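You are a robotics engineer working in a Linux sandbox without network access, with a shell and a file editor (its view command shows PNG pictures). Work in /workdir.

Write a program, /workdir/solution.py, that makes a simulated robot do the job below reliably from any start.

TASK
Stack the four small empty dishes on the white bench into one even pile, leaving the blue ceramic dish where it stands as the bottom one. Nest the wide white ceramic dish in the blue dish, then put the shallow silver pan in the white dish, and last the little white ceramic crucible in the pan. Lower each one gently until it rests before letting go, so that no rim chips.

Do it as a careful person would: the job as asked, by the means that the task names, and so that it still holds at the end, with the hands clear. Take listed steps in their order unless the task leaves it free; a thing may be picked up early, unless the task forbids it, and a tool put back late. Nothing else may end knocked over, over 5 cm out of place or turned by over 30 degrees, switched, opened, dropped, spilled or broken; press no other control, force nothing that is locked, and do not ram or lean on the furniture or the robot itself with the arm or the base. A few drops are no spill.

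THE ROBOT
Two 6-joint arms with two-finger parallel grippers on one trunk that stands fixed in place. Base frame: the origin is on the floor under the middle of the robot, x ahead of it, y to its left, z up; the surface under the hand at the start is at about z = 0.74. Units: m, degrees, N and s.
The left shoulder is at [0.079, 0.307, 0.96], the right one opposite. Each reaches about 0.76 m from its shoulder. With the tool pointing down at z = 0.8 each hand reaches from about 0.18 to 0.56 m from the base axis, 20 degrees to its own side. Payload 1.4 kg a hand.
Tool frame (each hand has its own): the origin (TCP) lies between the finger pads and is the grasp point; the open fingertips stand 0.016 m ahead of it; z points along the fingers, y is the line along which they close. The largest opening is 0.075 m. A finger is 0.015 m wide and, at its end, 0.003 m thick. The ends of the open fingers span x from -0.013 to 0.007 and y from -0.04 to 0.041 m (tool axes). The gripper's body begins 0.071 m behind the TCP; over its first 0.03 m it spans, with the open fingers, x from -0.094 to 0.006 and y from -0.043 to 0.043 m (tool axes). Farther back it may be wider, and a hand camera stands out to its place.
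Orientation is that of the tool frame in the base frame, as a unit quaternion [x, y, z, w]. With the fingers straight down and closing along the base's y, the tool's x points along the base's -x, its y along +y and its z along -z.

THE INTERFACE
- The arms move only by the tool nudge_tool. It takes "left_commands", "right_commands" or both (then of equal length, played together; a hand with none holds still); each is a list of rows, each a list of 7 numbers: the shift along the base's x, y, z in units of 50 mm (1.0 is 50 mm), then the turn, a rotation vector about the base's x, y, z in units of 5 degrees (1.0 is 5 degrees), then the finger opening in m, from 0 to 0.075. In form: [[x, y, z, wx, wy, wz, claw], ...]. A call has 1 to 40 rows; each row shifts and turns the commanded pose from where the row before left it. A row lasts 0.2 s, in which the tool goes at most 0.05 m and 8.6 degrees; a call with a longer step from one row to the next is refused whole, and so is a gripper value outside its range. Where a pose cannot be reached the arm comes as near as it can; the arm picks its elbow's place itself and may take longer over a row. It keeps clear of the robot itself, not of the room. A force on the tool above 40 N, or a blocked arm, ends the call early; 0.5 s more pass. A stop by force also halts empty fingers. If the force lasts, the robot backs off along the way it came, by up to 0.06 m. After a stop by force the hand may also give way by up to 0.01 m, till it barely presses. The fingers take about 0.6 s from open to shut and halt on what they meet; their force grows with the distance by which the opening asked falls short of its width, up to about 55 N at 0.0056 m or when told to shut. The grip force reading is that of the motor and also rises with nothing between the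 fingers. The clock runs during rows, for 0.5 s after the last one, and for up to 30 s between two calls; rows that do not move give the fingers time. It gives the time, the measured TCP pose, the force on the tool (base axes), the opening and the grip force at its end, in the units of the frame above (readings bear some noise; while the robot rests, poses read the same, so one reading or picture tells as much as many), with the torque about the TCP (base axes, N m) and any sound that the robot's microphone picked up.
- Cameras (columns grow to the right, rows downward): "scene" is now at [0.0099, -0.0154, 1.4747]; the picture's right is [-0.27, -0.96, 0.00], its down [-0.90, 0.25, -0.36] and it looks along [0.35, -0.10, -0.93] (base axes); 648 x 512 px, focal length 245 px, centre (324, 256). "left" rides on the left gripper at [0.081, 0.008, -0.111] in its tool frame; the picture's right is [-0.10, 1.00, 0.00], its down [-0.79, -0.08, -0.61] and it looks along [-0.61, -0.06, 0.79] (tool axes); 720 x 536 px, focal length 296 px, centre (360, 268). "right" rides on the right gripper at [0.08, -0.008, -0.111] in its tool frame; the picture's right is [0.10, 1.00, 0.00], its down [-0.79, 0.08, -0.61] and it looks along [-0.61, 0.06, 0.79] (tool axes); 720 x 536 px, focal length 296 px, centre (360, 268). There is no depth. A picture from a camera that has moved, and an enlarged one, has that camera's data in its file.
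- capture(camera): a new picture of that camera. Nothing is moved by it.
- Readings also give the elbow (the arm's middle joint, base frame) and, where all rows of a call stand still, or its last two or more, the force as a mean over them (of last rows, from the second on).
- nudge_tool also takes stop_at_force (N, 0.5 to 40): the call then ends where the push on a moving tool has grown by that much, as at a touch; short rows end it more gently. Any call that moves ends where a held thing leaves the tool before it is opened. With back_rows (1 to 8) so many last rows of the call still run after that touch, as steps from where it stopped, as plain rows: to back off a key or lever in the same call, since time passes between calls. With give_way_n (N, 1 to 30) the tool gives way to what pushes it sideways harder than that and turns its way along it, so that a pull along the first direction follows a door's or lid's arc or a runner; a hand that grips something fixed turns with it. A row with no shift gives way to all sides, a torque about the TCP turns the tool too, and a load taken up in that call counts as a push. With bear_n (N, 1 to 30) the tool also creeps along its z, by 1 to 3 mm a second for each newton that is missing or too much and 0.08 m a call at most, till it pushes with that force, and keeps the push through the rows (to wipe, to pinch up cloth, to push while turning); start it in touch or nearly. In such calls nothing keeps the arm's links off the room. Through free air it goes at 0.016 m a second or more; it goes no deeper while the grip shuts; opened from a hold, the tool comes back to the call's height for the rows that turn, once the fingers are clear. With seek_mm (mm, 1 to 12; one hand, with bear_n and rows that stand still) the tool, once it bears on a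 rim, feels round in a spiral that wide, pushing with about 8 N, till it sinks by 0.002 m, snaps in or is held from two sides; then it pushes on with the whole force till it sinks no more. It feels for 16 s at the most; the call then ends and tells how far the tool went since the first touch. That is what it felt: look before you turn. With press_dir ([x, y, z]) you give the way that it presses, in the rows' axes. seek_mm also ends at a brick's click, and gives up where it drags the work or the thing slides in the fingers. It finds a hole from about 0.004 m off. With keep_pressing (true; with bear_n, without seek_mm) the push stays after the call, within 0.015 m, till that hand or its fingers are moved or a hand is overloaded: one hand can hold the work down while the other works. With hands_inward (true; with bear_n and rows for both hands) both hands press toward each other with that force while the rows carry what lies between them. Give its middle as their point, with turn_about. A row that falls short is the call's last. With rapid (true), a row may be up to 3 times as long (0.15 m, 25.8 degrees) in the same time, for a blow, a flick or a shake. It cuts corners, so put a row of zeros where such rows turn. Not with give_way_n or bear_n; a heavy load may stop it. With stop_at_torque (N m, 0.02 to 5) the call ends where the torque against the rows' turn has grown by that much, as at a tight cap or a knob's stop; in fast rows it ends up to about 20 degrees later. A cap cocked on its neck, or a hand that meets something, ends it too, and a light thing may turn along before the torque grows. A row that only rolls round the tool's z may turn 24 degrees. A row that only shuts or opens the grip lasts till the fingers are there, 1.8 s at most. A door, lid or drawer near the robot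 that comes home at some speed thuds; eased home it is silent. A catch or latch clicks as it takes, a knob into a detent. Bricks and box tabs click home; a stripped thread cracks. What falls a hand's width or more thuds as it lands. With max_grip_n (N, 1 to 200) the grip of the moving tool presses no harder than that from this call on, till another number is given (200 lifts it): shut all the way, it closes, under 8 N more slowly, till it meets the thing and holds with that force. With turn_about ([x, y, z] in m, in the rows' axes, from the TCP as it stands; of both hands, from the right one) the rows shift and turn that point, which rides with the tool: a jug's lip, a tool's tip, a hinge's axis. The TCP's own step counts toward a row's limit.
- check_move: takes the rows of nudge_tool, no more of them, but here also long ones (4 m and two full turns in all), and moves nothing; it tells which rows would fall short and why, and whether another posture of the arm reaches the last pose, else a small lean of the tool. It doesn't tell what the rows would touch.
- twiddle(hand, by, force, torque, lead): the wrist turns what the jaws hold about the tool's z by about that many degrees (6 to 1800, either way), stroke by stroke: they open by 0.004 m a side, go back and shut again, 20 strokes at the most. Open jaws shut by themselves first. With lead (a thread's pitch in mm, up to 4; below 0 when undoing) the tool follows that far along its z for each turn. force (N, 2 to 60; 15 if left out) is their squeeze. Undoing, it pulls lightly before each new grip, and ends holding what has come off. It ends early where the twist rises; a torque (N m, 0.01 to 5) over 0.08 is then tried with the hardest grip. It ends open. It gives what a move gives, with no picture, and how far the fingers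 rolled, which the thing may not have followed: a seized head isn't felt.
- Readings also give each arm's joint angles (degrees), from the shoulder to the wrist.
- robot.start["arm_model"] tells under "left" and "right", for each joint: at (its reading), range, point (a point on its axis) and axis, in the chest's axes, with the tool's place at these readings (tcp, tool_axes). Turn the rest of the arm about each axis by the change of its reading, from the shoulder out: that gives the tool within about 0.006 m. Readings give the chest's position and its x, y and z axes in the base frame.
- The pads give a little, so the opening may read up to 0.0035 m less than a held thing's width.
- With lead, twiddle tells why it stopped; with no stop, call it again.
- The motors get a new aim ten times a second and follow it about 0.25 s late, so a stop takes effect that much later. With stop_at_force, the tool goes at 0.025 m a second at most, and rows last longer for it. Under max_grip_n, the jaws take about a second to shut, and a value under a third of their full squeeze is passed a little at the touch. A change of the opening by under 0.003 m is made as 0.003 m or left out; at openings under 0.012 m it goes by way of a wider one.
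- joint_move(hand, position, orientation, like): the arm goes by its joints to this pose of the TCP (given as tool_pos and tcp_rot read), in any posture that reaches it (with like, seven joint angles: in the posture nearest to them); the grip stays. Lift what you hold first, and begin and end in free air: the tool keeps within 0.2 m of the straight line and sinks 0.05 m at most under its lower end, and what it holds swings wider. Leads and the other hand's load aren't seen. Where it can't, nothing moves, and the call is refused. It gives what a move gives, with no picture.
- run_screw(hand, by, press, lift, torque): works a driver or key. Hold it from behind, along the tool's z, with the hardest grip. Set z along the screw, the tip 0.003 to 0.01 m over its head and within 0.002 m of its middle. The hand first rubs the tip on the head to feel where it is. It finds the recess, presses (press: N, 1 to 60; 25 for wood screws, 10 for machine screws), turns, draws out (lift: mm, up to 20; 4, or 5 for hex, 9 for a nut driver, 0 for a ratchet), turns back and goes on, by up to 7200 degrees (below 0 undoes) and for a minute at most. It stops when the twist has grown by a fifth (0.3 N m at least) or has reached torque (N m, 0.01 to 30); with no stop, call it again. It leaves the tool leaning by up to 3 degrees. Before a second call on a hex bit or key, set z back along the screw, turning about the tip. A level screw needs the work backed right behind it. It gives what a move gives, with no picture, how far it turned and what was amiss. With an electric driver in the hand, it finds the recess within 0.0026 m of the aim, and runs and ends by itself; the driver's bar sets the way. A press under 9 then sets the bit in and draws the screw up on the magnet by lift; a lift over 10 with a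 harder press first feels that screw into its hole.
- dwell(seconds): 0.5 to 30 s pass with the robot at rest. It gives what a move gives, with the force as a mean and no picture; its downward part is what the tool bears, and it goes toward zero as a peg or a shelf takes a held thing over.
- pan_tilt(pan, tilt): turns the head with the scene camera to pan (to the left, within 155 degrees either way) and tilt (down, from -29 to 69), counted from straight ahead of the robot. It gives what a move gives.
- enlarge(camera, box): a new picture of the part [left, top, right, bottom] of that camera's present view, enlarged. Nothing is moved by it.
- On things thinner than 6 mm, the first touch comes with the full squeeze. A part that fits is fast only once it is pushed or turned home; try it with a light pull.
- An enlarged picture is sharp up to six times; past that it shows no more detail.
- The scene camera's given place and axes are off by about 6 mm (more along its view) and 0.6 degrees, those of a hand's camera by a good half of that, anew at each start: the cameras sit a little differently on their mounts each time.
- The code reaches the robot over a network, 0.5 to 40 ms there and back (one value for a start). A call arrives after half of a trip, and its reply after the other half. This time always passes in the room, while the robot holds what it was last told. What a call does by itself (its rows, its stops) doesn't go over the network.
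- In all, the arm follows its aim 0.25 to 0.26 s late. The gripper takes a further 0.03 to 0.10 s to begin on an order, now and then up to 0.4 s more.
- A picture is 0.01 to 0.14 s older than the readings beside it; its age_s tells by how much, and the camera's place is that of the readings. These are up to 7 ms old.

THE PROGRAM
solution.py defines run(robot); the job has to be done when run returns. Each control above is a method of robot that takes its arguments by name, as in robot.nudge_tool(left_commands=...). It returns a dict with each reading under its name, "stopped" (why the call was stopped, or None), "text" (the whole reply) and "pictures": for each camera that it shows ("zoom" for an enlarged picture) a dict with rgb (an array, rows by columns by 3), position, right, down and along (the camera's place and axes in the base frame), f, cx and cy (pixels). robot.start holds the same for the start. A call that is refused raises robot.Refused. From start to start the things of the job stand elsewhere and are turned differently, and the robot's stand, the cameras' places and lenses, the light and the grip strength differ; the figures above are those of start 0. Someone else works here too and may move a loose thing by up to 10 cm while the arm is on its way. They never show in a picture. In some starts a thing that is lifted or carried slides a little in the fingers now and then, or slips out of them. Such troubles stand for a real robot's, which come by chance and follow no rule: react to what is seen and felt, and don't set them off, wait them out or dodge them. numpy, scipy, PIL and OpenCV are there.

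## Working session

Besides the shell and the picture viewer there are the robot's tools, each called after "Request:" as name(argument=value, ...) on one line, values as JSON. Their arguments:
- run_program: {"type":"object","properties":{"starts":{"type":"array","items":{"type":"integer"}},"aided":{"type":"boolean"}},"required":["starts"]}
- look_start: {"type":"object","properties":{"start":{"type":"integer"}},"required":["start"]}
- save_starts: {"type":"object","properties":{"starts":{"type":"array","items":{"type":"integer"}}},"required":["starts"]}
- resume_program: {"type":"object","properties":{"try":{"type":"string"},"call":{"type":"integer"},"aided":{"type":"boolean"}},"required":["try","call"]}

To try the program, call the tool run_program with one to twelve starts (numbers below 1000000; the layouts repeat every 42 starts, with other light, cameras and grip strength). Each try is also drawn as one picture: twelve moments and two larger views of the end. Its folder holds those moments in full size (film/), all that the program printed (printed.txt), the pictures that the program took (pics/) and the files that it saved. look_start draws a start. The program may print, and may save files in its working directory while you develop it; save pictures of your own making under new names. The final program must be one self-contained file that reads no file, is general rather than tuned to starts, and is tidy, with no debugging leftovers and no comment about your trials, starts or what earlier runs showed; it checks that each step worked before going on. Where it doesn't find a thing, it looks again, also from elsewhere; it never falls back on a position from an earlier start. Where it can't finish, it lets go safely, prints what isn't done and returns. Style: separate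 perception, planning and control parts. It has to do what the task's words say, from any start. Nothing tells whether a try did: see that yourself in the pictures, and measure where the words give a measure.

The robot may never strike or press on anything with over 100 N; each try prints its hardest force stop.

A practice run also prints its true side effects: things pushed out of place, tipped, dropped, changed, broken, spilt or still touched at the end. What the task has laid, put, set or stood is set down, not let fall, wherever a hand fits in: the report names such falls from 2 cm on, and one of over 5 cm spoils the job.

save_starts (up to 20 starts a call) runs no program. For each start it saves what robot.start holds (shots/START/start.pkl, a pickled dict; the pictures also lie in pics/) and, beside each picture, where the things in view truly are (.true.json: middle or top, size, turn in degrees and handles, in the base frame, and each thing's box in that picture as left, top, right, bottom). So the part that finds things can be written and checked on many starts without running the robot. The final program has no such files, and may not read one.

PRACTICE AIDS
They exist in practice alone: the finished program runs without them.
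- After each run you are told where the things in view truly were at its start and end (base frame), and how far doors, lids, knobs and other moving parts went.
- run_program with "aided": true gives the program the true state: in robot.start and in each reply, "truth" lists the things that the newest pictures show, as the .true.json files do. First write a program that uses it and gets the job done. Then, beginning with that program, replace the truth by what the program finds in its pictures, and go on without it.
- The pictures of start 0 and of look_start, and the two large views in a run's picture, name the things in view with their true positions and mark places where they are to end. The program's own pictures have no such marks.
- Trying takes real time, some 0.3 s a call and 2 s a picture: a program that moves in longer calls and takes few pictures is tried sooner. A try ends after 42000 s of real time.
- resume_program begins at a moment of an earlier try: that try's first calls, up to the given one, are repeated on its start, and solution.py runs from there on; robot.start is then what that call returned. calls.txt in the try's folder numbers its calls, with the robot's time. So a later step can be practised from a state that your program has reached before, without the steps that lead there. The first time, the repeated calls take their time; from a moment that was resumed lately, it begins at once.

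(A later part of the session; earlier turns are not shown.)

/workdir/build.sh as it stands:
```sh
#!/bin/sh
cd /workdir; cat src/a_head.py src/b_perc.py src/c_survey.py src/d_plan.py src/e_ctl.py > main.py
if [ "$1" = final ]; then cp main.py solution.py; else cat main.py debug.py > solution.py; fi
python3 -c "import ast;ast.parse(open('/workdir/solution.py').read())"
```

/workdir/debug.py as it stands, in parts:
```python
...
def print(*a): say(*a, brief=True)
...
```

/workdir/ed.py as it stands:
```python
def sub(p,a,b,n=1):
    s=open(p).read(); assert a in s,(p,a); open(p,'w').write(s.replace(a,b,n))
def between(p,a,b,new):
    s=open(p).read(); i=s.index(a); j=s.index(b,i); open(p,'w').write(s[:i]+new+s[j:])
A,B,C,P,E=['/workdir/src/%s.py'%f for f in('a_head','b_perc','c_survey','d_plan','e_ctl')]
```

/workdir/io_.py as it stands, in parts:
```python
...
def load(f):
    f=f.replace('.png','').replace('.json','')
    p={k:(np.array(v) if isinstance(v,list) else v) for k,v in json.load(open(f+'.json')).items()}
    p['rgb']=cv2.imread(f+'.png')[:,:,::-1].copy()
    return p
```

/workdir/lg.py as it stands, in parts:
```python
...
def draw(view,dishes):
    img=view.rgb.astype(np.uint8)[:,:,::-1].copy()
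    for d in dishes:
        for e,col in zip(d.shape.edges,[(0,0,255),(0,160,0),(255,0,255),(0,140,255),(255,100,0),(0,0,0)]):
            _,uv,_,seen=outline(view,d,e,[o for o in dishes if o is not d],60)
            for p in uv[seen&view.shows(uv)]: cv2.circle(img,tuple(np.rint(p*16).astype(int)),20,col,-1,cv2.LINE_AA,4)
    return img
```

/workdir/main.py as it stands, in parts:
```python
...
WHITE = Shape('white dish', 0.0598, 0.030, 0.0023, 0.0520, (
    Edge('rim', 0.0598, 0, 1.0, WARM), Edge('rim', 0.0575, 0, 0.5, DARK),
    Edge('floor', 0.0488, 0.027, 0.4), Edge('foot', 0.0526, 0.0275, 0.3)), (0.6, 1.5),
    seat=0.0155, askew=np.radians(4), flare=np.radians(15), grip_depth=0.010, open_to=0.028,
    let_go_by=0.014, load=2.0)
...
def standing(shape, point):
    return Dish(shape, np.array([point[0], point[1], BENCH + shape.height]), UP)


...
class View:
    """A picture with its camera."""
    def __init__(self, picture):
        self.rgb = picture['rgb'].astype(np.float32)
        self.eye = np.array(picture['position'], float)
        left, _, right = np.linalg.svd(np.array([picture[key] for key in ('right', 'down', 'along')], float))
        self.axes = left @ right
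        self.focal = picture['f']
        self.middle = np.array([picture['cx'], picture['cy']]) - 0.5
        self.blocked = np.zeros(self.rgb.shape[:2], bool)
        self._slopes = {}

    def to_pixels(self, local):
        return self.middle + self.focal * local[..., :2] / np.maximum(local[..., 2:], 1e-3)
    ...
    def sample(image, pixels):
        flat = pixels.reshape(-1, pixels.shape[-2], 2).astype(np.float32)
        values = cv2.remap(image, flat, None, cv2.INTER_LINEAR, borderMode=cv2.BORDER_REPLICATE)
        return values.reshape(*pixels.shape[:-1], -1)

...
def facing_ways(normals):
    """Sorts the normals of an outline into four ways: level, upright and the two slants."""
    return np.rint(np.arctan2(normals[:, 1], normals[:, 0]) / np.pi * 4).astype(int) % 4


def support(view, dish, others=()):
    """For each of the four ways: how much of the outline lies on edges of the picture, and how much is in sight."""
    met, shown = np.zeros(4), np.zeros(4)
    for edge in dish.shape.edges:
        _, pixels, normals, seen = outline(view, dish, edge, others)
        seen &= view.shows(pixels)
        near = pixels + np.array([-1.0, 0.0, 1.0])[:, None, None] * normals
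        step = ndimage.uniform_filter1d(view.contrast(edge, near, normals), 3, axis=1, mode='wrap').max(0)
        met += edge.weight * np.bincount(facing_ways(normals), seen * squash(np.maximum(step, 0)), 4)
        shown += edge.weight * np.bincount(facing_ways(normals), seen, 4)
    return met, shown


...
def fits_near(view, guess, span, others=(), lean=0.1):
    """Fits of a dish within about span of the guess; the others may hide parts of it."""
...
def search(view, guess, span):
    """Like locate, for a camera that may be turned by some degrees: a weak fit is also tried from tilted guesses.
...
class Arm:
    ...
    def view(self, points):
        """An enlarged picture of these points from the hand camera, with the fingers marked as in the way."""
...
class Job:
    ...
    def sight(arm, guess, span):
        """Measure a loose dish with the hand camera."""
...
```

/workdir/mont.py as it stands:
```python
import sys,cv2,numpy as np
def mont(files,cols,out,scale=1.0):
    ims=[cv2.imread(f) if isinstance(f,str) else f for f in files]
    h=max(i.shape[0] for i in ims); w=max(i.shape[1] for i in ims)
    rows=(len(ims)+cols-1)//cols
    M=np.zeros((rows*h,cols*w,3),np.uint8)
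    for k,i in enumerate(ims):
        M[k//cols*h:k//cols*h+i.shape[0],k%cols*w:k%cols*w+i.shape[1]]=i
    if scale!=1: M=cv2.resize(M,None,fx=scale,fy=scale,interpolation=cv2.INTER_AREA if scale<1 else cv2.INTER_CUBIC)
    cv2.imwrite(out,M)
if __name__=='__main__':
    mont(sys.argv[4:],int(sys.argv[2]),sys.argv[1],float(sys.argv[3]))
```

Request:
run_program(starts=[1024,1025,1026,1027,1028,1029,1030,1031,1032,1033,1034,1035])

```text
start 1024: the program ran to its end; ended at 246 s after 157 calls; force stops 0; side effects: none; picture: runs/047_start1024/film.png
truly, at the start (base frame, m): etching dish middle [0.379, -0.098, 0.755], turned 10.0 degrees; rinsing dish middle [0.505, -0.267, 0.76], turned -70.0 degrees; weighing pan middle [0.441, -0.51, 0.748], turned 65.0 degrees; crucible middle [0.478, 0.044, 0.76], turned -114.0 degrees; upper grip lever middle [0.592, -0.478, 0.922], turned to 0.0 degrees (shut 0.0, open 55.0); upper left grip jaw middle [0.638, -0.364, 0.995], slid to 0.0 (shut 0.0, open 0.003); lower grip lever middle [0.592, -0.281, 0.872], turned to 0.0 degrees (shut 0.0, open 55.0); upper right grip jaw middle [0.638, -0.395, 0.995], slid to 0.0 (shut 0.0, open 0.003); lower left grip jaw middle [0.638, -0.364, 0.859], slid to 0.0 (shut 0.0, open 0.003); lower right grip jaw middle [0.638, -0.395, 0.859], slid to 0.0 (shut 0.0, open 0.003); crosshead middle [0.642, -0.385, 1.219], slid to -0.0 (shut 0.0, open 0.28)
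truly, at the end (base frame, m): etching dish middle [0.504, -0.268, 0.779], turned 9.0 degrees; rinsing dish middle [0.504, -0.268, 0.76], turned -70.0 degrees; weighing pan middle [0.506, -0.268, 0.775], turned 82.0 degrees; crucible middle [0.505, -0.268, 0.792], turned -156.0 degrees; upper grip lever middle [0.592, -0.478, 0.922], turned to 0.0 degrees (shut 0.0, open 55.0); sanding disc middle [0.635, 0.395, 0.965], turned to 0.0 degrees (shut 0.0, open 360.0); upper right grip jaw middle [0.638, -0.395, 0.995], slid to 0.0 (shut 0.0, open 0.003); lower grip lever middle [0.592, -0.281, 0.872], turned to 0.0 degrees (shut 0.0, open 55.0); upper left grip jaw middle [0.638, -0.364, 0.995], slid to 0.0 (shut 0.0, open 0.003)
truly, parts that move: upper grip lever turns from 0 (shut) to 55 (open) degrees: 0 at the start, 0 to 0 on the way, 0 at the end; upper left grip jaw slides from 0 (shut) to 3 (open) mm: 0 at the start, 0 to 0 on the way, 0 at the end; lower grip lever turns from 0 (shut) to 55 (open) degrees: 0 at the start, 0 to 0 on the way, 0 at the end; upper right grip jaw slides from 0 (shut) to 3 (open) mm: 0 at the start, 0 to 0 on the way, 0 at the end; lower left grip jaw slides from 0 (shut) to 3 (open) mm: 0 at the start, 0 to 0 on the way, 0 at the end; lower right grip jaw slides from 0 (shut) to 3 (open) mm: 0 at the start, 0 to 0 on the way, 0 at the end; crosshead slides from 0 (shut) to 280 (open) mm: -0 at the start, -0 to -0 on the way, -0 at the end; sanding disc turns from 0 (shut) to 360 (open) degrees: 0 at the start, 0 to 0 on the way, 0 at the end
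Looking again: the crucible is not where it was.
The four dishes are in one even pile.

start 1025: the program ran to its end; ended at 292 s after 174 calls; force stops 0; side effects: none; picture: runs/047_start1025/film.png
truly, at the start (base frame, m): etching dish middle [0.571, 0.196, 0.755], turned 93.0 degrees; rinsing dish middle [0.502, 0.015, 0.76], turned 59.0 degrees; weighing pan middle [0.624, -0.149, 0.748], turned 74.0 degrees; crucible middle [0.58, 0.369, 0.76], turned 6.0 degrees; lower grip lever middle [0.692, -0.181, 0.872], turned to 0.0 degrees (shut 0.0, open 55.0)
truly, at the end (base frame, m): etching dish middle [0.501, 0.015, 0.779], turned 81.0 degrees; rinsing dish middle [0.501, 0.015, 0.76], turned 59.0 degrees; weighing pan middle [0.502, 0.016, 0.776], turned 82.0 degrees; crucible middle [0.502, 0.016, 0.792], turned -55.0 degrees
truly, parts that move: lower grip lever turns from 0 (shut) to 55 (open) degrees: 0 at the start, 0 to 0 on the way, 0 at the end; sanding disc turns from 0 (shut) to 360 (open) degrees: 0 at the start, 0 to 0 on the way, 0 at the end; belt tension lever turns from 0 (shut) to 40 (open) degrees: -0 at the start, -0 to -0 on the way, -0 at the end; belt sander power switch turns from 0 (shut) to 24 (open) degrees: -0 at the start, -0 to -0 on the way, -0 at the end; lower left grip jaw slides from 0 (shut) to 3 (open) mm: 0 at the start, 0 to 0 on the way, 0 at the end; lower right grip jaw slides from 0 (shut) to 3 (open) mm: 0 at the start, 0 to 0 on the way, 0 at the end; upper left grip jaw slides from 0 (shut) to 3 (open) mm: 0 at the start, 0 to 0 on the way, 0 at the end; upper grip lever turns from 0 (shut) to 55 (open) degrees: 0 at the start, 0 to 0 on the way, 0 at the end
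Looking again: the pan is not where it was.
Looking again: the pan is not where it was.
The four dishes are in one even pile.

start 1026: the program ran to its end; ended at 236 s after 159 calls; force stops 0; side effects: none; picture: runs/047_start1026/film.png
truly, at the start (base frame, m): etching dish middle [0.583, 0.145, 0.755], turned -108.0 degrees; rinsing dish middle [0.536, -0.034, 0.76], turned 20.0 degrees; weighing pan middle [0.569, -0.177, 0.748], turned -86.0 degrees; crucible middle [0.585, 0.269, 0.76], turned 168.0 degrees; lower grip lever middle [0.692, -0.231, 0.872], turned to 0.0 degrees (shut 0.0, open 55.0)
truly, at the end (base frame, m): etching dish middle [0.535, -0.033, 0.778], turned -133.0 degrees; rinsing dish middle [0.535, -0.033, 0.76], turned 20.0 degrees; weighing pan middle [0.536, -0.033, 0.775], turned -102.0 degrees; crucible middle [0.538, -0.035, 0.791], turned 163.0 degrees
truly, parts that move: lower grip lever turns from 0 (shut) to 55 (open) degrees: 0 at the start, 0 to 0 on the way, 0 at the end; sanding disc turns from 0 (shut) to 360 (open) degrees: 0 at the start, 0 to 0 on the way, 0 at the end; belt sander power switch turns from 0 (shut) to 24 (open) degrees: -0 at the start, -0 to -0 on the way, -0 at the end; belt tension lever turns from 0 (shut) to 40 (open) degrees: -0 at the start, -0 to -0 on the way, -0 at the end; lower left grip jaw slides from 0 (shut) to 3 (open) mm: 0 at the start, 0 to 0 on the way, 0 at the end; lower right grip jaw slides from 0 (shut) to 3 (open) mm: 0 at the start, 0 to 0 on the way, 0 at the end; upper left grip jaw slides from 0 (shut) to 3 (open) mm: 0 at the start, 0 to 0 on the way, 0 at the end; upper right grip jaw slides from 0 (shut) to 3 (open) mm: 0 at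 the start, 0 to 0 on the way, 0 at the end
The four dishes are in one even pile.

start 1027: the program ran to its end; ended at 225 s after 147 calls; force stops 0; side effects: none; picture: runs/047_start1027/film.png
truly, at the start (base frame, m): etching dish middle [0.548, 0.207, 0.755], turned -11.0 degrees; rinsing dish middle [0.53, 0.04, 0.76], turned 63.0 degrees; weighing pan middle [0.62, -0.235, 0.748], turned -58.0 degrees; crucible middle [0.533, 0.31, 0.76], turned 3.0 degrees; lower grip lever middle [0.692, -0.231, 0.872], turned to 0.0 degrees (shut 0.0, open 55.0)
truly, at the end (base frame, m): etching dish middle [0.53, 0.041, 0.782], turned -24.0 degrees; rinsing dish middle [0.53, 0.041, 0.76], turned 63.0 degrees; weighing pan middle [0.529, 0.042, 0.778], turned -21.0 degrees; crucible middle [0.53, 0.04, 0.795], turned -21.0 degrees
truly, parts that move: lower grip lever turns from 0 (shut) to 55 (open) degrees: 0 at the start, 0 to 0 on the way, 0 at the end; sanding disc turns from 0 (shut) to 360 (open) degrees: 0 at the start, 0 to 0 on the way, 0 at the end; belt sander power switch turns from 0 (shut) to 24 (open) degrees: -0 at the start, -0 to -0 on the way, -0 at the end; belt tension lever turns from 0 (shut) to 40 (open) degrees: -0 at the start, -0 to -0 on the way, -0 at the end; lower left grip jaw slides from 0 (shut) to 3 (open) mm: 0 at the start, 0 to 0 on the way, 0 at the end; upper grip lever turns from 0 (shut) to 55 (open) degrees: 0 at the start, 0 to 0 on the way, 0 at the end; lower right grip jaw slides from 0 (shut) to 3 (open) mm: 0 at the start, 0 to 0 on the way, 0 at the end; upper left grip jaw slides from 0 (shut) to 3 (open) mm: 0 at the start, 0 to 0 on the way, 0 at the end
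Looking again: the pan is not where it was.
The four dishes are in one even pile.

start 1028: the program ran to its end; ended at 199 s after 135 calls; force stops 0; side effects: none; picture: runs/047_start1028/film.png
truly, at the start (base frame, m): etching dish middle [0.508, -0.007, 0.755], turned 154.0 degrees; rinsing dish middle [0.57, -0.287, 0.76], turned -146.0 degrees; weighing pan middle [0.494, -0.494, 0.748], turned 146.0 degrees; crucible middle [0.4, 0.136, 0.76], turned 158.0 degrees; sanding disc middle [0.685, 0.395, 0.965], turned to 0.0 degrees (shut 0.0, open 360.0); lower grip lever middle [0.642, -0.281, 0.872], turned to 0.0 degrees (shut 0.0, open 55.0); upper grip lever middle [0.642, -0.478, 0.922], turned to 0.0 degrees (shut 0.0, open 55.0); upper left grip jaw middle [0.688, -0.364, 0.995], slid to 0.0 (shut 0.0, open 0.003); upper right grip jaw middle [0.688, -0.395, 0.995], slid to 0.0 (shut 0.0, open 0.003); belt sander power switch middle [0.72, 0.395, 0.799], turned to -0.0 degrees (shut 0.0, open 24.0)
truly, at the end (base frame, m): etching dish middle [0.57, -0.287, 0.781], turned 129.0 degrees; rinsing dish middle [0.57, -0.287, 0.76], turned -146.0 degrees; weighing pan middle [0.572, -0.288, 0.778], turned 167.0 degrees; crucible middle [0.573, -0.287, 0.794], turned 158.0 degrees
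truly, parts that move: sanding disc turns from 0 (shut) to 360 (open) degrees: 0 at the start, 0 to 0 on the way, 0 at the end; lower grip lever turns from 0 (shut) to 55 (open) degrees: 0 at the start, 0 to 0 on the way, 0 at the end; upper grip lever turns from 0 (shut) to 55 (open) degrees: 0 at the start, 0 to 0 on the way, 0 at the end; upper left grip jaw slides from 0 (shut) to 3 (open) mm: 0 at the start, 0 to 0 on the way, 0 at the end; upper right grip jaw slides from 0 (shut) to 3 (open) mm: 0 at the start, 0 to 0 on the way, 0 at the end; belt sander power switch turns from 0 (shut) to 24 (open) degrees: -0 at the start, -0 to -0 on the way, -0 at the end; lower left grip jaw slides from 0 (shut) to 3 (open) mm: 0 at the start, 0 to 0 on the way, 0 at the end; lower right grip jaw slides from 0 (shut) to 3 (open) mm: 0 at the start, 0 to 0 on the way, 0 at the end
The four dishes are in one even pile.

start 1029: the program ran to its end; ended at 231 s after 157 calls; force stops 0; side effects: none; picture: runs/047_start1029/film.png
truly, at the start (base frame, m): etching dish middle [0.494, 0.019, 0.755], turned 123.0 degrees; rinsing dish middle [0.469, -0.165, 0.76], turned -33.0 degrees; weighing pan middle [0.472, -0.324, 0.748], turned 133.0 degrees; crucible middle [0.473, 0.18, 0.76], turned -20.0 degrees; lower grip lever middle [0.592, -0.281, 0.872], turned to 0.0 degrees (shut 0.0, open 55.0); sanding disc middle [0.635, 0.395, 0.965], turned to 0.0 degrees (shut 0.0, open 360.0); upper right grip jaw middle [0.638, -0.395, 0.995], slid to 0.0 (shut 0.0, open 0.003); upper grip lever middle [0.592, -0.478, 0.922], turned to 0.0 degrees (shut 0.0, open 55.0); crosshead middle [0.642, -0.385, 1.219], slid to -0.0 (shut 0.0, open 0.28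); belt tension lever middle [0.692, 0.205, 0.944], turned to -0.0 degrees (shut 0.0, open 40.0)
truly, at the end (base frame, m): etching dish middle [0.47, -0.166, 0.782], turned 112.0 degrees; rinsing dish middle [0.47, -0.166, 0.76], turned -33.0 degrees; weighing pan middle [0.474, -0.165, 0.778], turned 133.0 degrees; crucible middle [0.474, -0.165, 0.795], turned -69.0 degrees; upper grip lever middle [0.592, -0.478, 0.922], turned to 0.0 degrees (shut 0.0, open 55.0); sanding disc middle [0.635, 0.395, 0.965], turned to 0.0 degrees (shut 0.0, open 360.0); upper right grip jaw middle [0.638, -0.395, 0.995], slid to 0.0 (shut 0.0, open 0.003); lower grip lever middle [0.592, -0.281, 0.872], turned to 0.0 degrees (shut 0.0, open 55.0); upper left grip jaw middle [0.638, -0.364, 0.995], slid to 0.0 (shut 0.0, open 0.003)
truly, parts that move: lower grip lever turns from 0 (shut) to 55 (open) degrees: 0 at the start, 0 to 0 on the way, 0 at the end; sanding disc turns from 0 (shut) to 360 (open) degrees: 0 at the start, 0 to 0 on the way, 0 at the end; upper right grip jaw slides from 0 (shut) to 3 (open) mm: 0 at the start, 0 to 0 on the way, 0 at the end; upper grip lever turns from 0 (shut) to 55 (open) degrees: 0 at the start, 0 to 0 on the way, 0 at the end; crosshead slides from 0 (shut) to 280 (open) mm: -0 at the start, -0 to -0 on the way, -0 at the end; belt tension lever turns from 0 (shut) to 40 (open) degrees: -0 at the start, -0 to -0 on the way, -0 at the end; upper left grip jaw slides from 0 (shut) to 3 (open) mm: 0 at the start, 0 to 0 on the way, 0 at the end; lower right grip jaw slides from 0 (shut) to 3 (open) mm: 0 at the start, 0 to 0 on the way, 0 at the end
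Looking again: the pan is not where it was.
The four dishes are in one even pile.

start 1030: the program ran to its end; ended at 290 s after 184 calls; force stops 0; side effects: none; picture: runs/047_start1030/film.png
truly, at the start (base frame, m): etching dish middle [0.501, 0.05, 0.755], turned 115.0 degrees; rinsing dish middle [0.386, -0.289, 0.76], turned -136.0 degrees; weighing pan middle [0.428, -0.454, 0.748], turned -72.0 degrees; crucible middle [0.497, 0.193, 0.76], turned 79.0 degrees; lower grip lever middle [0.592, -0.231, 0.872], turned to 0.0 degrees (shut 0.0, open 55.0); upper grip lever middle [0.592, -0.428, 0.922], turned to 0.0 degrees (shut 0.0, open 55.0); upper left grip jaw middle [0.638, -0.314, 0.995], slid to 0.0 (shut 0.0, open 0.003); upper right grip jaw middle [0.638, -0.345, 0.995], slid to 0.0 (shut 0.0, open 0.003); lower left grip jaw middle [0.638, -0.314, 0.859], slid to 0.0 (shut 0.0, open 0.003); lower right grip jaw middle [0.638, -0.345, 0.859], slid to 0.0 (shut 0.0, open 0.003); sanding disc middle [0.635, 0.445, 0.965], turned to 0.0 degrees (shut 0.0, open 360.0); crosshead middle [0.642, -0.335, 1.219], slid to -0.0 (shut 0.0, open 0.28); belt tension lever middle [0.692, 0.255, 0.944], turned to -0.0 degrees (shut 0.0, open 40.0)
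truly, at the end (base frame, m): etching dish middle [0.386, -0.29, 0.782], turned 52.0 degrees; rinsing dish middle [0.386, -0.29, 0.76], turned -137.0 degrees; weighing pan middle [0.388, -0.29, 0.778], turned -33.0 degrees; crucible middle [0.385, -0.29, 0.795], turned 96.0 degrees; upper grip lever middle [0.592, -0.428, 0.922], turned to 0.0 degrees (shut 0.0, open 55.0); crosshead down button middle [0.512, -0.742, 0.998], slid to -0.0 (shut 0.0, open 0.004); crosshead up button middle [0.512, -0.742, 1.04], slid to -0.0 (shut 0.0, open 0.004); tensile test button middle [0.512, -0.742, 0.945], slid to -0.0 (shut 0.0, open 0.004); sanding disc middle [0.635, 0.445, 0.965], turned to 0.0 degrees (shut 0.0, open 360.0); upper right grip jaw middle [0.638, -0.345, 0.995], slid to 0.0 (shut 0.0, open 0.003)
truly, parts that move: lower grip lever turns from 0 (shut) to 55 (open) degrees: 0 at the start, 0 to 0 on the way, 0 at the end; upper grip lever turns from 0 (shut) to 55 (open) degrees: 0 at the start, 0 to 0 on the way, 0 at the end; upper left grip jaw slides from 0 (shut) to 3 (open) mm: 0 at the start, 0 to 0 on the way, 0 at the end; upper right grip jaw slides from 0 (shut) to 3 (open) mm: 0 at the start, 0 to 0 on the way, 0 at the end; lower left grip jaw slides from 0 (shut) to 3 (open) mm: 0 at the start, 0 to 0 on the way, 0 at the end; lower right grip jaw slides from 0 (shut) to 3 (open) mm: 0 at the start, 0 to 0 on the way, 0 at the end; sanding disc turns from 0 (shut) to 360 (open) degrees: 0 at the start, 0 to 0 on the way, 0 at the end; crosshead slides from 0 (shut) to 280 (open) mm: -0 at the start, -0 to -0 on the way, -0 at the end
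Looking again: the crucible is not where it was.
The four dishes are in one even pile.

start 1031: the program ran to its end; ended at 207 s after 146 calls; force stops 0; side effects: none; picture: runs/047_start1031/film.png
truly, at the start (base frame, m): etching dish middle [0.591, -0.047, 0.755], turned 27.0 degrees; rinsing dish middle [0.538, -0.232, 0.76], turned -4.0 degrees; weighing pan middle [0.545, -0.418, 0.748], turned 122.0 degrees; crucible middle [0.468, -0.006, 0.76], turned 51.0 degrees; lower grip lever middle [0.692, -0.281, 0.872], turned to 0.0 degrees (shut 0.0, open 55.0); sanding disc middle [0.735, 0.395, 0.965], turned to 0.0 degrees (shut 0.0, open 360.0)
truly, at the end (base frame, m): etching dish middle [0.538, -0.232, 0.78], turned 17.0 degrees; rinsing dish middle [0.537, -0.233, 0.76], turned -4.0 degrees; weighing pan middle [0.54, -0.232, 0.776], turned 126.0 degrees; crucible middle [0.537, -0.231, 0.793], turned 51.0 degrees
truly, parts that move: lower grip lever turns from 0 (shut) to 55 (open) degrees: 0 at the start, 0 to 0 on the way, 0 at the end; sanding disc turns from 0 (shut) to 360 (open) degrees: 0 at the start, 0 to 0 on the way, 0 at the end; upper grip lever turns from 0 (shut) to 55 (open) degrees: 0 at the start, 0 to 0 on the way, 0 at the end; lower left grip jaw slides from 0 (shut) to 3 (open) mm: 0 at the start, 0 to 0 on the way, 0 at the end; lower right grip jaw slides from 0 (shut) to 3 (open) mm: 0 at the start, 0 to 0 on the way, 0 at the end; upper left grip jaw slides from 0 (shut) to 3 (open) mm: 0 at the start, 0 to 0 on the way, 0 at the end; upper right grip jaw slides from 0 (shut) to 3 (open) mm: 0 at the start, 0 to 0 on the way, 0 at the end; belt tension lever turns from 0 (shut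) to 40 (open) degrees: -0 at the start, -0 to -0 on the way, -0 at the end
The four dishes are in one even pile.

start 1032: the program ran to its end; ended at 268 s after 177 calls; force stops 0; side effects: none; picture: runs/047_start1032/film.png
truly, at the start (base frame, m): etching dish middle [0.511, -0.081, 0.755], turned 48.0 degrees; rinsing dish middle [0.6, -0.276, 0.76], turned -177.0 degrees; weighing pan middle [0.552, -0.411, 0.748], turned -151.0 degrees; crucible middle [0.573, 0.104, 0.76], turned 72.0 degrees; lower grip lever middle [0.692, -0.281, 0.872], turned to 0.0 degrees (shut 0.0, open 55.0)
truly, at the end (base frame, m): etching dish middle [0.6, -0.276, 0.781], turned 35.0 degrees; rinsing dish middle [0.6, -0.276, 0.76], turned -177.0 degrees; weighing pan middle [0.601, -0.275, 0.777], turned -144.0 degrees; crucible middle [0.599, -0.276, 0.794], turned 58.0 degrees
truly, parts that move: lower grip lever turns from 0 (shut) to 55 (open) degrees: 0 at the start, 0 to 0 on the way, 0 at the end; lower left grip jaw slides from 0 (shut) to 3 (open) mm: 0 at the start, 0 to 0 on the way, 0 at the end; upper grip lever turns from 0 (shut) to 55 (open) degrees: 0 at the start, 0 to 0 on the way, 0 at the end; lower right grip jaw slides from 0 (shut) to 3 (open) mm: 0 at the start, 0 to 0 on the way, 0 at the end; upper left grip jaw slides from 0 (shut) to 3 (open) mm: 0 at the start, 0 to 0 on the way, 0 at the end; upper right grip jaw slides from 0 (shut) to 3 (open) mm: 0 at the start, 0 to 0 on the way, 0 at the end; crosshead slides from 0 (shut) to 280 (open) mm: -0 at the start, -0 to -0 on the way, -0 at the end; sanding disc turns from 0 (shut) to 360 (open) degrees: 0 at the start, 0 to 0 on the way, 0 at the end
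The four dishes are in one even pile.

start 1033: the program ran to its end; ended at 608 s after 197 calls; force stops 0; side effects: none; picture: runs/047_start1033/film.png
truly, at the start (base frame, m): etching dish middle [0.578, 0.058, 0.755], turned -162.0 degrees; rinsing dish middle [0.605, -0.171, 0.76], turned 131.0 degrees; weighing pan middle [0.539, -0.35, 0.748], turned -27.0 degrees; crucible middle [0.604, 0.189, 0.76], turned -72.0 degrees; lower grip lever middle [0.692, -0.181, 0.872], turned to 0.0 degrees (shut 0.0, open 55.0); upper grip lever middle [0.692, -0.378, 0.922], turned to 0.0 degrees (shut 0.0, open 55.0); upper left grip jaw middle [0.738, -0.264, 0.995], slid to 0.0 (shut 0.0, open 0.003); upper right grip jaw middle [0.738, -0.295, 0.995], slid to 0.0 (shut 0.0, open 0.003); lower left grip jaw middle [0.738, -0.264, 0.859], slid to 0.0 (shut 0.0, open 0.003)
truly, at the end (base frame, m): etching dish middle [0.55, -0.007, 0.755], turned -170.0 degrees; rinsing dish middle [0.605, -0.171, 0.76], turned 131.0 degrees; weighing pan middle [0.539, -0.35, 0.748], turned -27.0 degrees; crucible middle [0.604, 0.189, 0.76], turned -72.0 degrees
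truly, parts that move: lower grip lever turns from 0 (shut) to 55 (open) degrees: 0 at the start, 0 to 0 on the way, 0 at the end; upper grip lever turns from 0 (shut) to 55 (open) degrees: 0 at the start, 0 to 0 on the way, 0 at the end; upper left grip jaw slides from 0 (shut) to 3 (open) mm: 0 at the start, 0 to 0 on the way, 0 at the end; upper right grip jaw slides from 0 (shut) to 3 (open) mm: 0 at the start, 0 to 0 on the way, 0 at the end; lower left grip jaw slides from 0 (shut) to 3 (open) mm: 0 at the start, 0 to 0 on the way, 0 at the end; belt tension lever turns from 0 (shut) to 40 (open) degrees: -0 at the start, -0 to -0 on the way, -0 at the end; sanding disc turns from 0 (shut) to 360 (open) degrees: 0 at the start, 0 to 0 on the way, 0 at the end; belt sander power switch turns from 0 (shut) to 24 (open) degrees: -0 at the start, -0 to -0 on the way, -0 at the end
Looking again: the white dish is not where it was.
Looking again: the white dish is not where it was.
Looking again: the white dish is not where it was.
Looking again: the white dish is not where it was.
Looking again: the white dish is not where it was.
Looking again: the white dish is not where it was.
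Looking again: the white dish is not where it was.
Looking again: the white dish is not where it was.
Looking again: the white dish is not where it was.
Looking again: the white dish is not where it was.
Looking again: the white dish is not where it was.
Looking again: the white dish is not where it was.
Looking again: the white dish is not where it was.
Looking again: the white dish is not where it was.
Looking again: the white dish is not where it was.
Not done, not in the pile: white dish, pan, crucible.

start 1034: the program ran to its end; ended at 412 s after 268 calls; force stops 0; side effects: none; picture: runs/047_start1034/film.png
truly, at the start (base frame, m): etching dish middle [0.589, 0.206, 0.755], turned -81.0 degrees; rinsing dish middle [0.523, 0.002, 0.76], turned 94.0 degrees; weighing pan middle [0.555, -0.208, 0.748], turned -90.0 degrees; crucible middle [0.398, 0.339, 0.76], turned -133.0 degrees; lower grip lever middle [0.642, -0.231, 0.872], turned to 0.0 degrees (shut 0.0, open 55.0); upper left grip jaw middle [0.688, -0.314, 0.995], slid to 0.0 (shut 0.0, open 0.003); sanding disc middle [0.685, 0.445, 0.965], turned to 0.0 degrees (shut 0.0, open 360.0); upper right grip jaw middle [0.688, -0.345, 0.995], slid to 0.0 (shut 0.0, open 0.003)
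truly, at the end (base frame, m): etching dish middle [0.522, 0.002, 0.779], turned -110.0 degrees; rinsing dish middle [0.522, 0.002, 0.76], turned 94.0 degrees; weighing pan middle [0.523, 0.001, 0.775], turned -69.0 degrees; crucible middle [0.523, 0.002, 0.791], turned -122.0 degrees
truly, parts that move: lower grip lever turns from 0 (shut) to 55 (open) degrees: 0 at the start, 0 to 0 on the way, 0 at the end; upper left grip jaw slides from 0 (shut) to 3 (open) mm: 0 at the start, 0 to 0 on the way, 0 at the end; sanding disc turns from 0 (shut) to 360 (open) degrees: 0 at the start, 0 to 0 on the way, 0 at the end; upper right grip jaw slides from 0 (shut) to 3 (open) mm: 0 at the start, 0 to 0 on the way, 0 at the end; belt sander power switch turns from 0 (shut) to 24 (open) degrees: -0 at the start, -0 to -0 on the way, -0 at the end; belt tension lever turns from 0 (shut) to 40 (open) degrees: -0 at the start, -0 to -0 on the way, -0 at the end; lower left grip jaw slides from 0 (shut) to 3 (open) mm: 0 at the start, 0 to 0 on the way, 0 at the end; lower right grip jaw slides from 0 (shut) to 3 (open) mm: 0 at the start, 0 to 0 on the way, 0 at the end
Looking again: the pan does not go down into its seat.
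The four dishes are in one even pile.

start 1035: the program ran to its end; ended at 317 s after 196 calls; force stops 0; side effects: none; picture: runs/047_start1035/film.png
truly, at the start (base frame, m): etching dish middle [0.556, 0.094, 0.755], turned -4.0 degrees; rinsing dish middle [0.598, -0.046, 0.76], turned 2.0 degrees; weighing pan middle [0.49, -0.255, 0.748], turned 130.0 degrees; crucible middle [0.492, 0.244, 0.76], turned -48.0 degrees; upper grip lever middle [0.692, -0.278, 0.922], turned to 0.0 degrees (shut 0.0, open 55.0); lower grip lever middle [0.692, -0.081, 0.872], turned to 0.0 degrees (shut 0.0, open 55.0); upper right grip jaw middle [0.738, -0.195, 0.995], slid to 0.0 (shut 0.0, open 0.003); upper left grip jaw middle [0.738, -0.164, 0.995], slid to 0.0 (shut 0.0, open 0.003); lower right grip jaw middle [0.738, -0.195, 0.859], slid to 0.0 (shut 0.0, open 0.003); lower left grip jaw middle [0.738, -0.164, 0.859], slid to 0.0 (shut 0.0, open 0.003)
truly, at the end (base frame, m): etching dish middle [0.597, -0.045, 0.782], turned -7.0 degrees; rinsing dish middle [0.597, -0.045, 0.76], turned 2.0 degrees; weighing pan middle [0.598, -0.047, 0.778], turned 137.0 degrees; crucible middle [0.597, -0.046, 0.795], turned -36.0 degrees; crosshead down button middle [0.612, -0.592, 0.998], slid to -0.0 (shut 0.0, open 0.004); crosshead up button middle [0.612, -0.592, 1.04], slid to -0.0 (shut 0.0, open 0.004); tensile test button middle [0.612, -0.592, 0.945], slid to -0.0 (shut 0.0, open 0.004)
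truly, parts that move: upper grip lever turns from 0 (shut) to 55 (open) degrees: 0 at the start, 0 to 0 on the way, 0 at the end; lower grip lever turns from 0 (shut) to 55 (open) degrees: 0 at the start, 0 to 0 on the way, 0 at the end; upper right grip jaw slides from 0 (shut) to 3 (open) mm: 0 at the start, 0 to 0 on the way, 0 at the end; upper left grip jaw slides from 0 (shut) to 3 (open) mm: 0 at the start, 0 to 0 on the way, 0 at the end; lower right grip jaw slides from 0 (shut) to 3 (open) mm: 0 at the start, 0 to 0 on the way, 0 at the end; lower left grip jaw slides from 0 (shut) to 3 (open) mm: 0 at the start, 0 to 0 on the way, 0 at the end; crosshead down button slides from 0 (shut) to 4 (open) mm: -0 at the start, -0 to -0 on the way, -0 at the end; crosshead up button slides from 0 (shut) to 4 (open) mm: -0 at the start, -0 to -0 on the way, -0 at the end
Looking again: the crucible is not where it was.
The four dishes are in one even pile.
```

```bash
cd /workdir && P=runs/047_start1033/pics && ls $P | grep png | head -40 | tr '\n' ' '; head -40 runs/047_start1033/calls.txt | awk '{print $1,$4}' | tr '\n' ' '; F=$(ls $P/*zoom.png | sed -n '2p;4p;5p;6p;10p;14p;18p;22p;26p'); echo $F; python3 mont.py v/m.png 3 0.55 $F
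```

```text
000_left.png 000_right.png 000_scene.png 005_scene.png 006_zoom.png 007_zoom.png 008_zoom.png 012_zoom.png 014_zoom.png 017_zoom.png 019_zoom.png 022_zoom.png 027_zoom.png 052_scene.png 053_zoom.png 054_zoom.png 055_zoom.png 059_zoom.png 061_zoom.png 064_zoom.png 069_scene.png 070_zoom.png 071_zoom.png 072_zoom.png 076_zoom.png 081_scene.png 082_zoom.png 083_zoom.png 084_zoom.png 088_zoom.png 093_scene.png 094_zoom.png 095_zoom.png 096_zoom.png 100_zoom.png 105_scene.png 106_zoom.png 107_zoom.png 108_zoom.png 112_zoom.png 1 nudge_tool 2 nudge_tool 3 pan_tilt 4 capture 5 enlarge 6 enlarge 7 enlarge 8 nudge_tool 9 nudge_tool 10 enlarge 11 nudge_tool 12 enlarge 13 nudge_tool 14 enlarge 15 nudge_tool 16 enlarge 17 nudge_tool 18 nudge_tool 19 enlarge 20 nudge_tool 21 nudge_tool 22 nudge_tool 23 enlarge 24 nudge_tool 25 nudge_tool 26 nudge_tool 27 nudge_tool 28 nudge_tool 29 nudge_tool 30 nudge_tool 31 nudge_tool 32 nudge_tool 33 nudge_tool 34 nudge_tool 35 nudge_tool 36 nudge_tool 37 nudge_tool 38 nudge_tool 39 nudge_tool 40 nudge_tool runs/047_start1033/pics/007_zoom.png runs/047_start1033/pics/012_zoom.png runs/047_start1033/pics/014_zoom.png runs/047_start1033/pics/017_zoom.png runs/047_start1033/pics/053_zoom.png runs/047_start1033/pics/061_zoom.png runs/047_start1033/pics/072_zoom.png runs/047_start1033/pics/084_zoom.png runs/047_start1033/pics/096_zoom.png
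```

View /workdir/v/m.png

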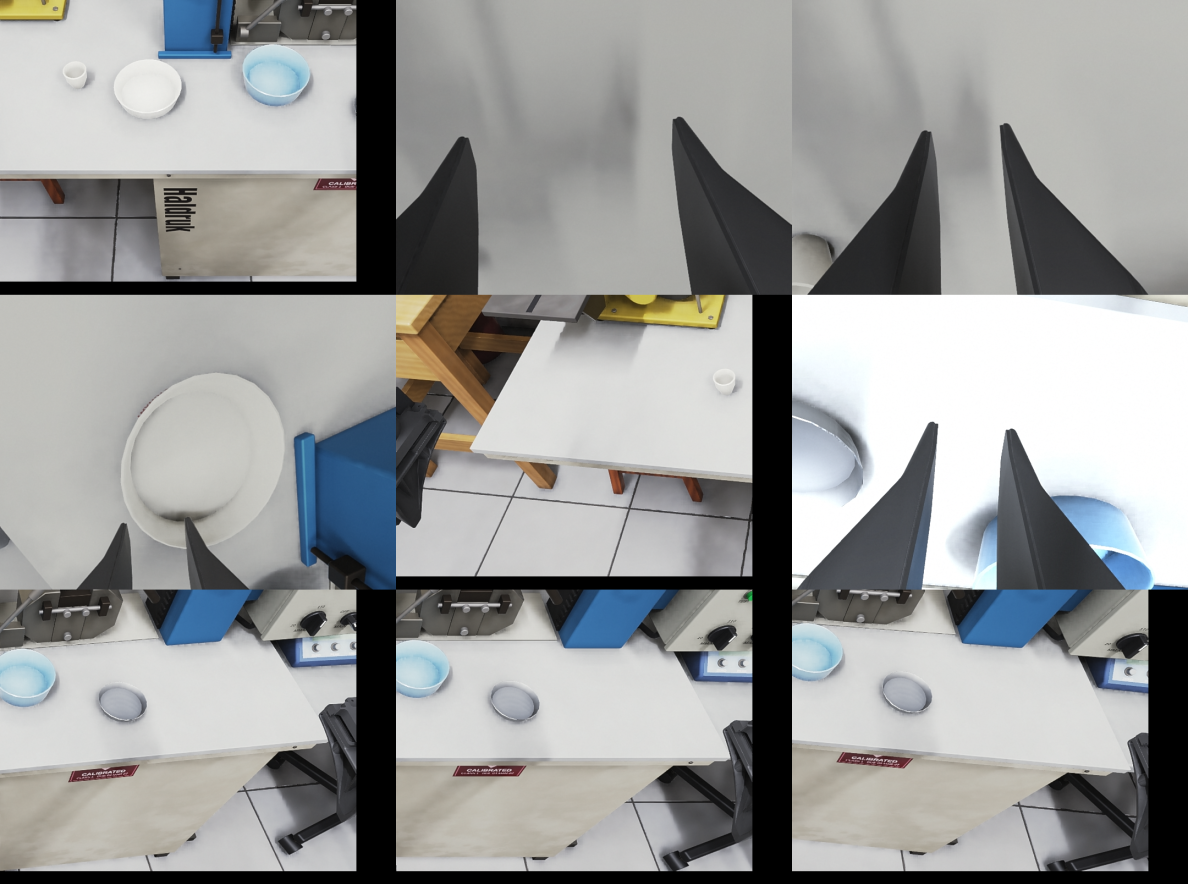

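```bash
cd /workdir && P=runs/047_start1033/pics && python3 mont.py v/m.png 3 0.55 $P/064_zoom.png $P/076_zoom.png $P/088_zoom.png $P/100_zoom.png $P/112_zoom.png $P/000_right.png; python3 - <<'EOF'
import cv2,numpy as np,glob
for n in ('064','076','088','100','112'):
    im=cv2.imread(f'/workdir/runs/047_start1033/pics/{n}_zoom.png'); print(n,np.median(im.reshape(-1,3),0),(im.min(2)>=250).mean().round(2))
EOF
```

```text
064 [255. 255. 255.] 0.72
076 [255. 255. 255.] 0.81
088 [255. 255. 255.] 0.72
100 [255. 255. 255.] 0.79
112 [255. 255. 255.] 0.77
```

View /workdir/v/m.png

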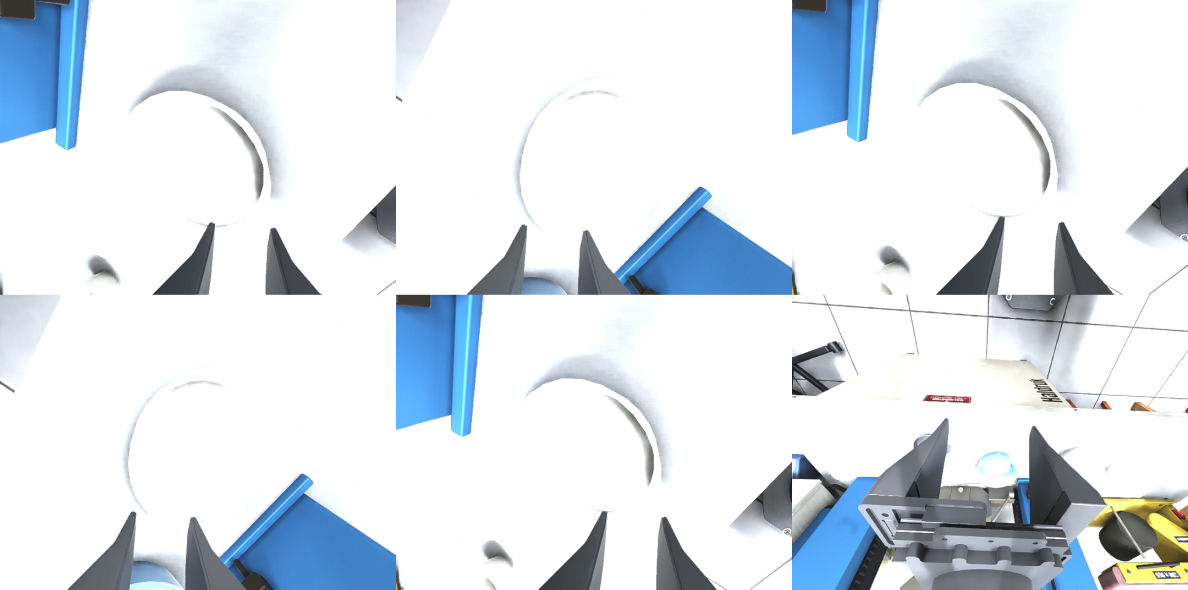

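```bash
cd /workdir && cat > t48.py <<'EOF'
import cv2,numpy as np,glob,re
S={}
for f in glob.glob('shots/*/pics/000_scene.png')+glob.glob('runs/*/pics/000_scene.png'):
    m=re.search(r'(?:shots/|start)(\d+)/',f)
    if m and 'resum' not in f: S.setdefault(int(m.group(1)),f[:-9])
R=[]
for s,p in S.items():
    for cam in ('scene','left','right'):
        im=cv2.imread(p+cam+'.png')
        if im is not None: R.append(((im.min(2)>=250).mean(),(im.max(2)>=254).mean(),np.percentile(im.mean(2),85),s,cam))
R.sort(reverse=True); print(len(S),'starts')
for r in R[:16]: print('%.3f %.3f %.0f %d %s'%r)
print('darkest',[(round(r[2]),r[3],r[4]) for r in sorted(R,key=lambda r:r[2])[:8]])
EOF
python3 t48.py
```

```text
180 starts
0.519 0.587 255 63 scene
0.499 0.553 255 1033 right
0.127 0.151 251 32 scene
0.113 0.094 248 41 right
0.037 0.036 240 81 scene
0.034 0.040 236 1006 scene
0.013 0.016 238 126 right
0.012 0.011 235 129 left
0.012 0.013 235 10 right
0.003 0.036 231 11 scene
0.002 0.006 220 76 scene
0.001 0.002 227 95 left
0.001 0.003 219 66 scene
0.001 0.005 227 86 right
0.001 0.003 215 67 right
0.001 0.008 221 3 scene
darkest [(137, 94, 'scene'), (148, 83, 'right'), (152, 87, 'left'), (153, 113, 'left'), (155, 98, 'right'), (156, 72, 'left'), (156, 46, 'right'), (156, 119, 'left')]
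```

```bash
cd /workdir && PYTHONPATH=/workdir python3 - <<'EOF'
from ed import *
sub(B,'''        self._slopes = {}

    def to_pixels''','''        self.glare = cv2.erode(np.float32(self.rgb.min(2) > 248), np.ones((3, 3), np.uint8))
        self._slopes = {}

    def to_pixels''')
sub(B,'''    """For each of the four ways: how much of the outline lies on edges of the picture, and how much is in sight."""
''','''    """For each of the four ways: how much of the outline lies on edges of the picture, and how much is in sight.

    Where glare has turned the picture white, a missing edge tells little.
    """
''')
sub(B,'''        shown += edge.weight * np.bincount(facing_ways(normals), seen, 4)
''','''        telling = 1 - 0.75 * view.sample(view.glare, near).min(0)[:, 0]
        shown += edge.weight * np.bincount(facing_ways(normals), seen * telling, 4)
''')
EOF
./build.sh; cat > t49.py <<'EOF'
import json,sys
from lg import *
np.set_printoptions(precision=1,suppress=True)
ims=[]
for n in ('064','076','088','100','112','124'):
    p=f'runs/047_start1033/pics/{n}_zoom'; j=json.load(open(p+'.json')); j['rgb']=cv2.imread(p+'.png')[:,:,::-1]; v=View(j)
    v.blocked=cv2.dilate(np.uint8(v.rgb.max(2)<140),np.ones((9,9)))>0
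    g=standing(WHITE,[.55,-.007]); d=search(v,g,.036)
    print(n,'%.2f'%d.score,(d.centre-g.centre)*1e3,np.degrees(d.axis[:2]),'others',np.sort([round(f.score*100) for f in fits_near(v,g,.036)])[::-1]); ims.append(draw(v,[d]))
from mont import mont; mont(ims,3,'v/m.png',.55)
EOF
python3 t49.py
```

```text
064 0.49 [2.6 2.  0.5] [-1.5 -1.3] others [47 47 39 35 32 27 25]
076 0.40 [-2.3  3.7 -1.8] [-0.5  0.5] others [40 40 32 26 25 23 22]
088 0.49 [2.4 1.3 0.6] [-1.1  0.5] others [47 47 37 36 34 29 25]
100 0.39 [-2.5  3.7 -1.5] [-0.4  0.8] others [39 39 33 31 28 26 24]
112 0.48 [ 2.6  2.  -1.2] [-3.3 -0.5] others [47 46 39 38 36 25 23]
124 0.33 [-2.2  3.1 -5.8] [0.9 4. ] others [33 33 33 32 32 32 31]
```

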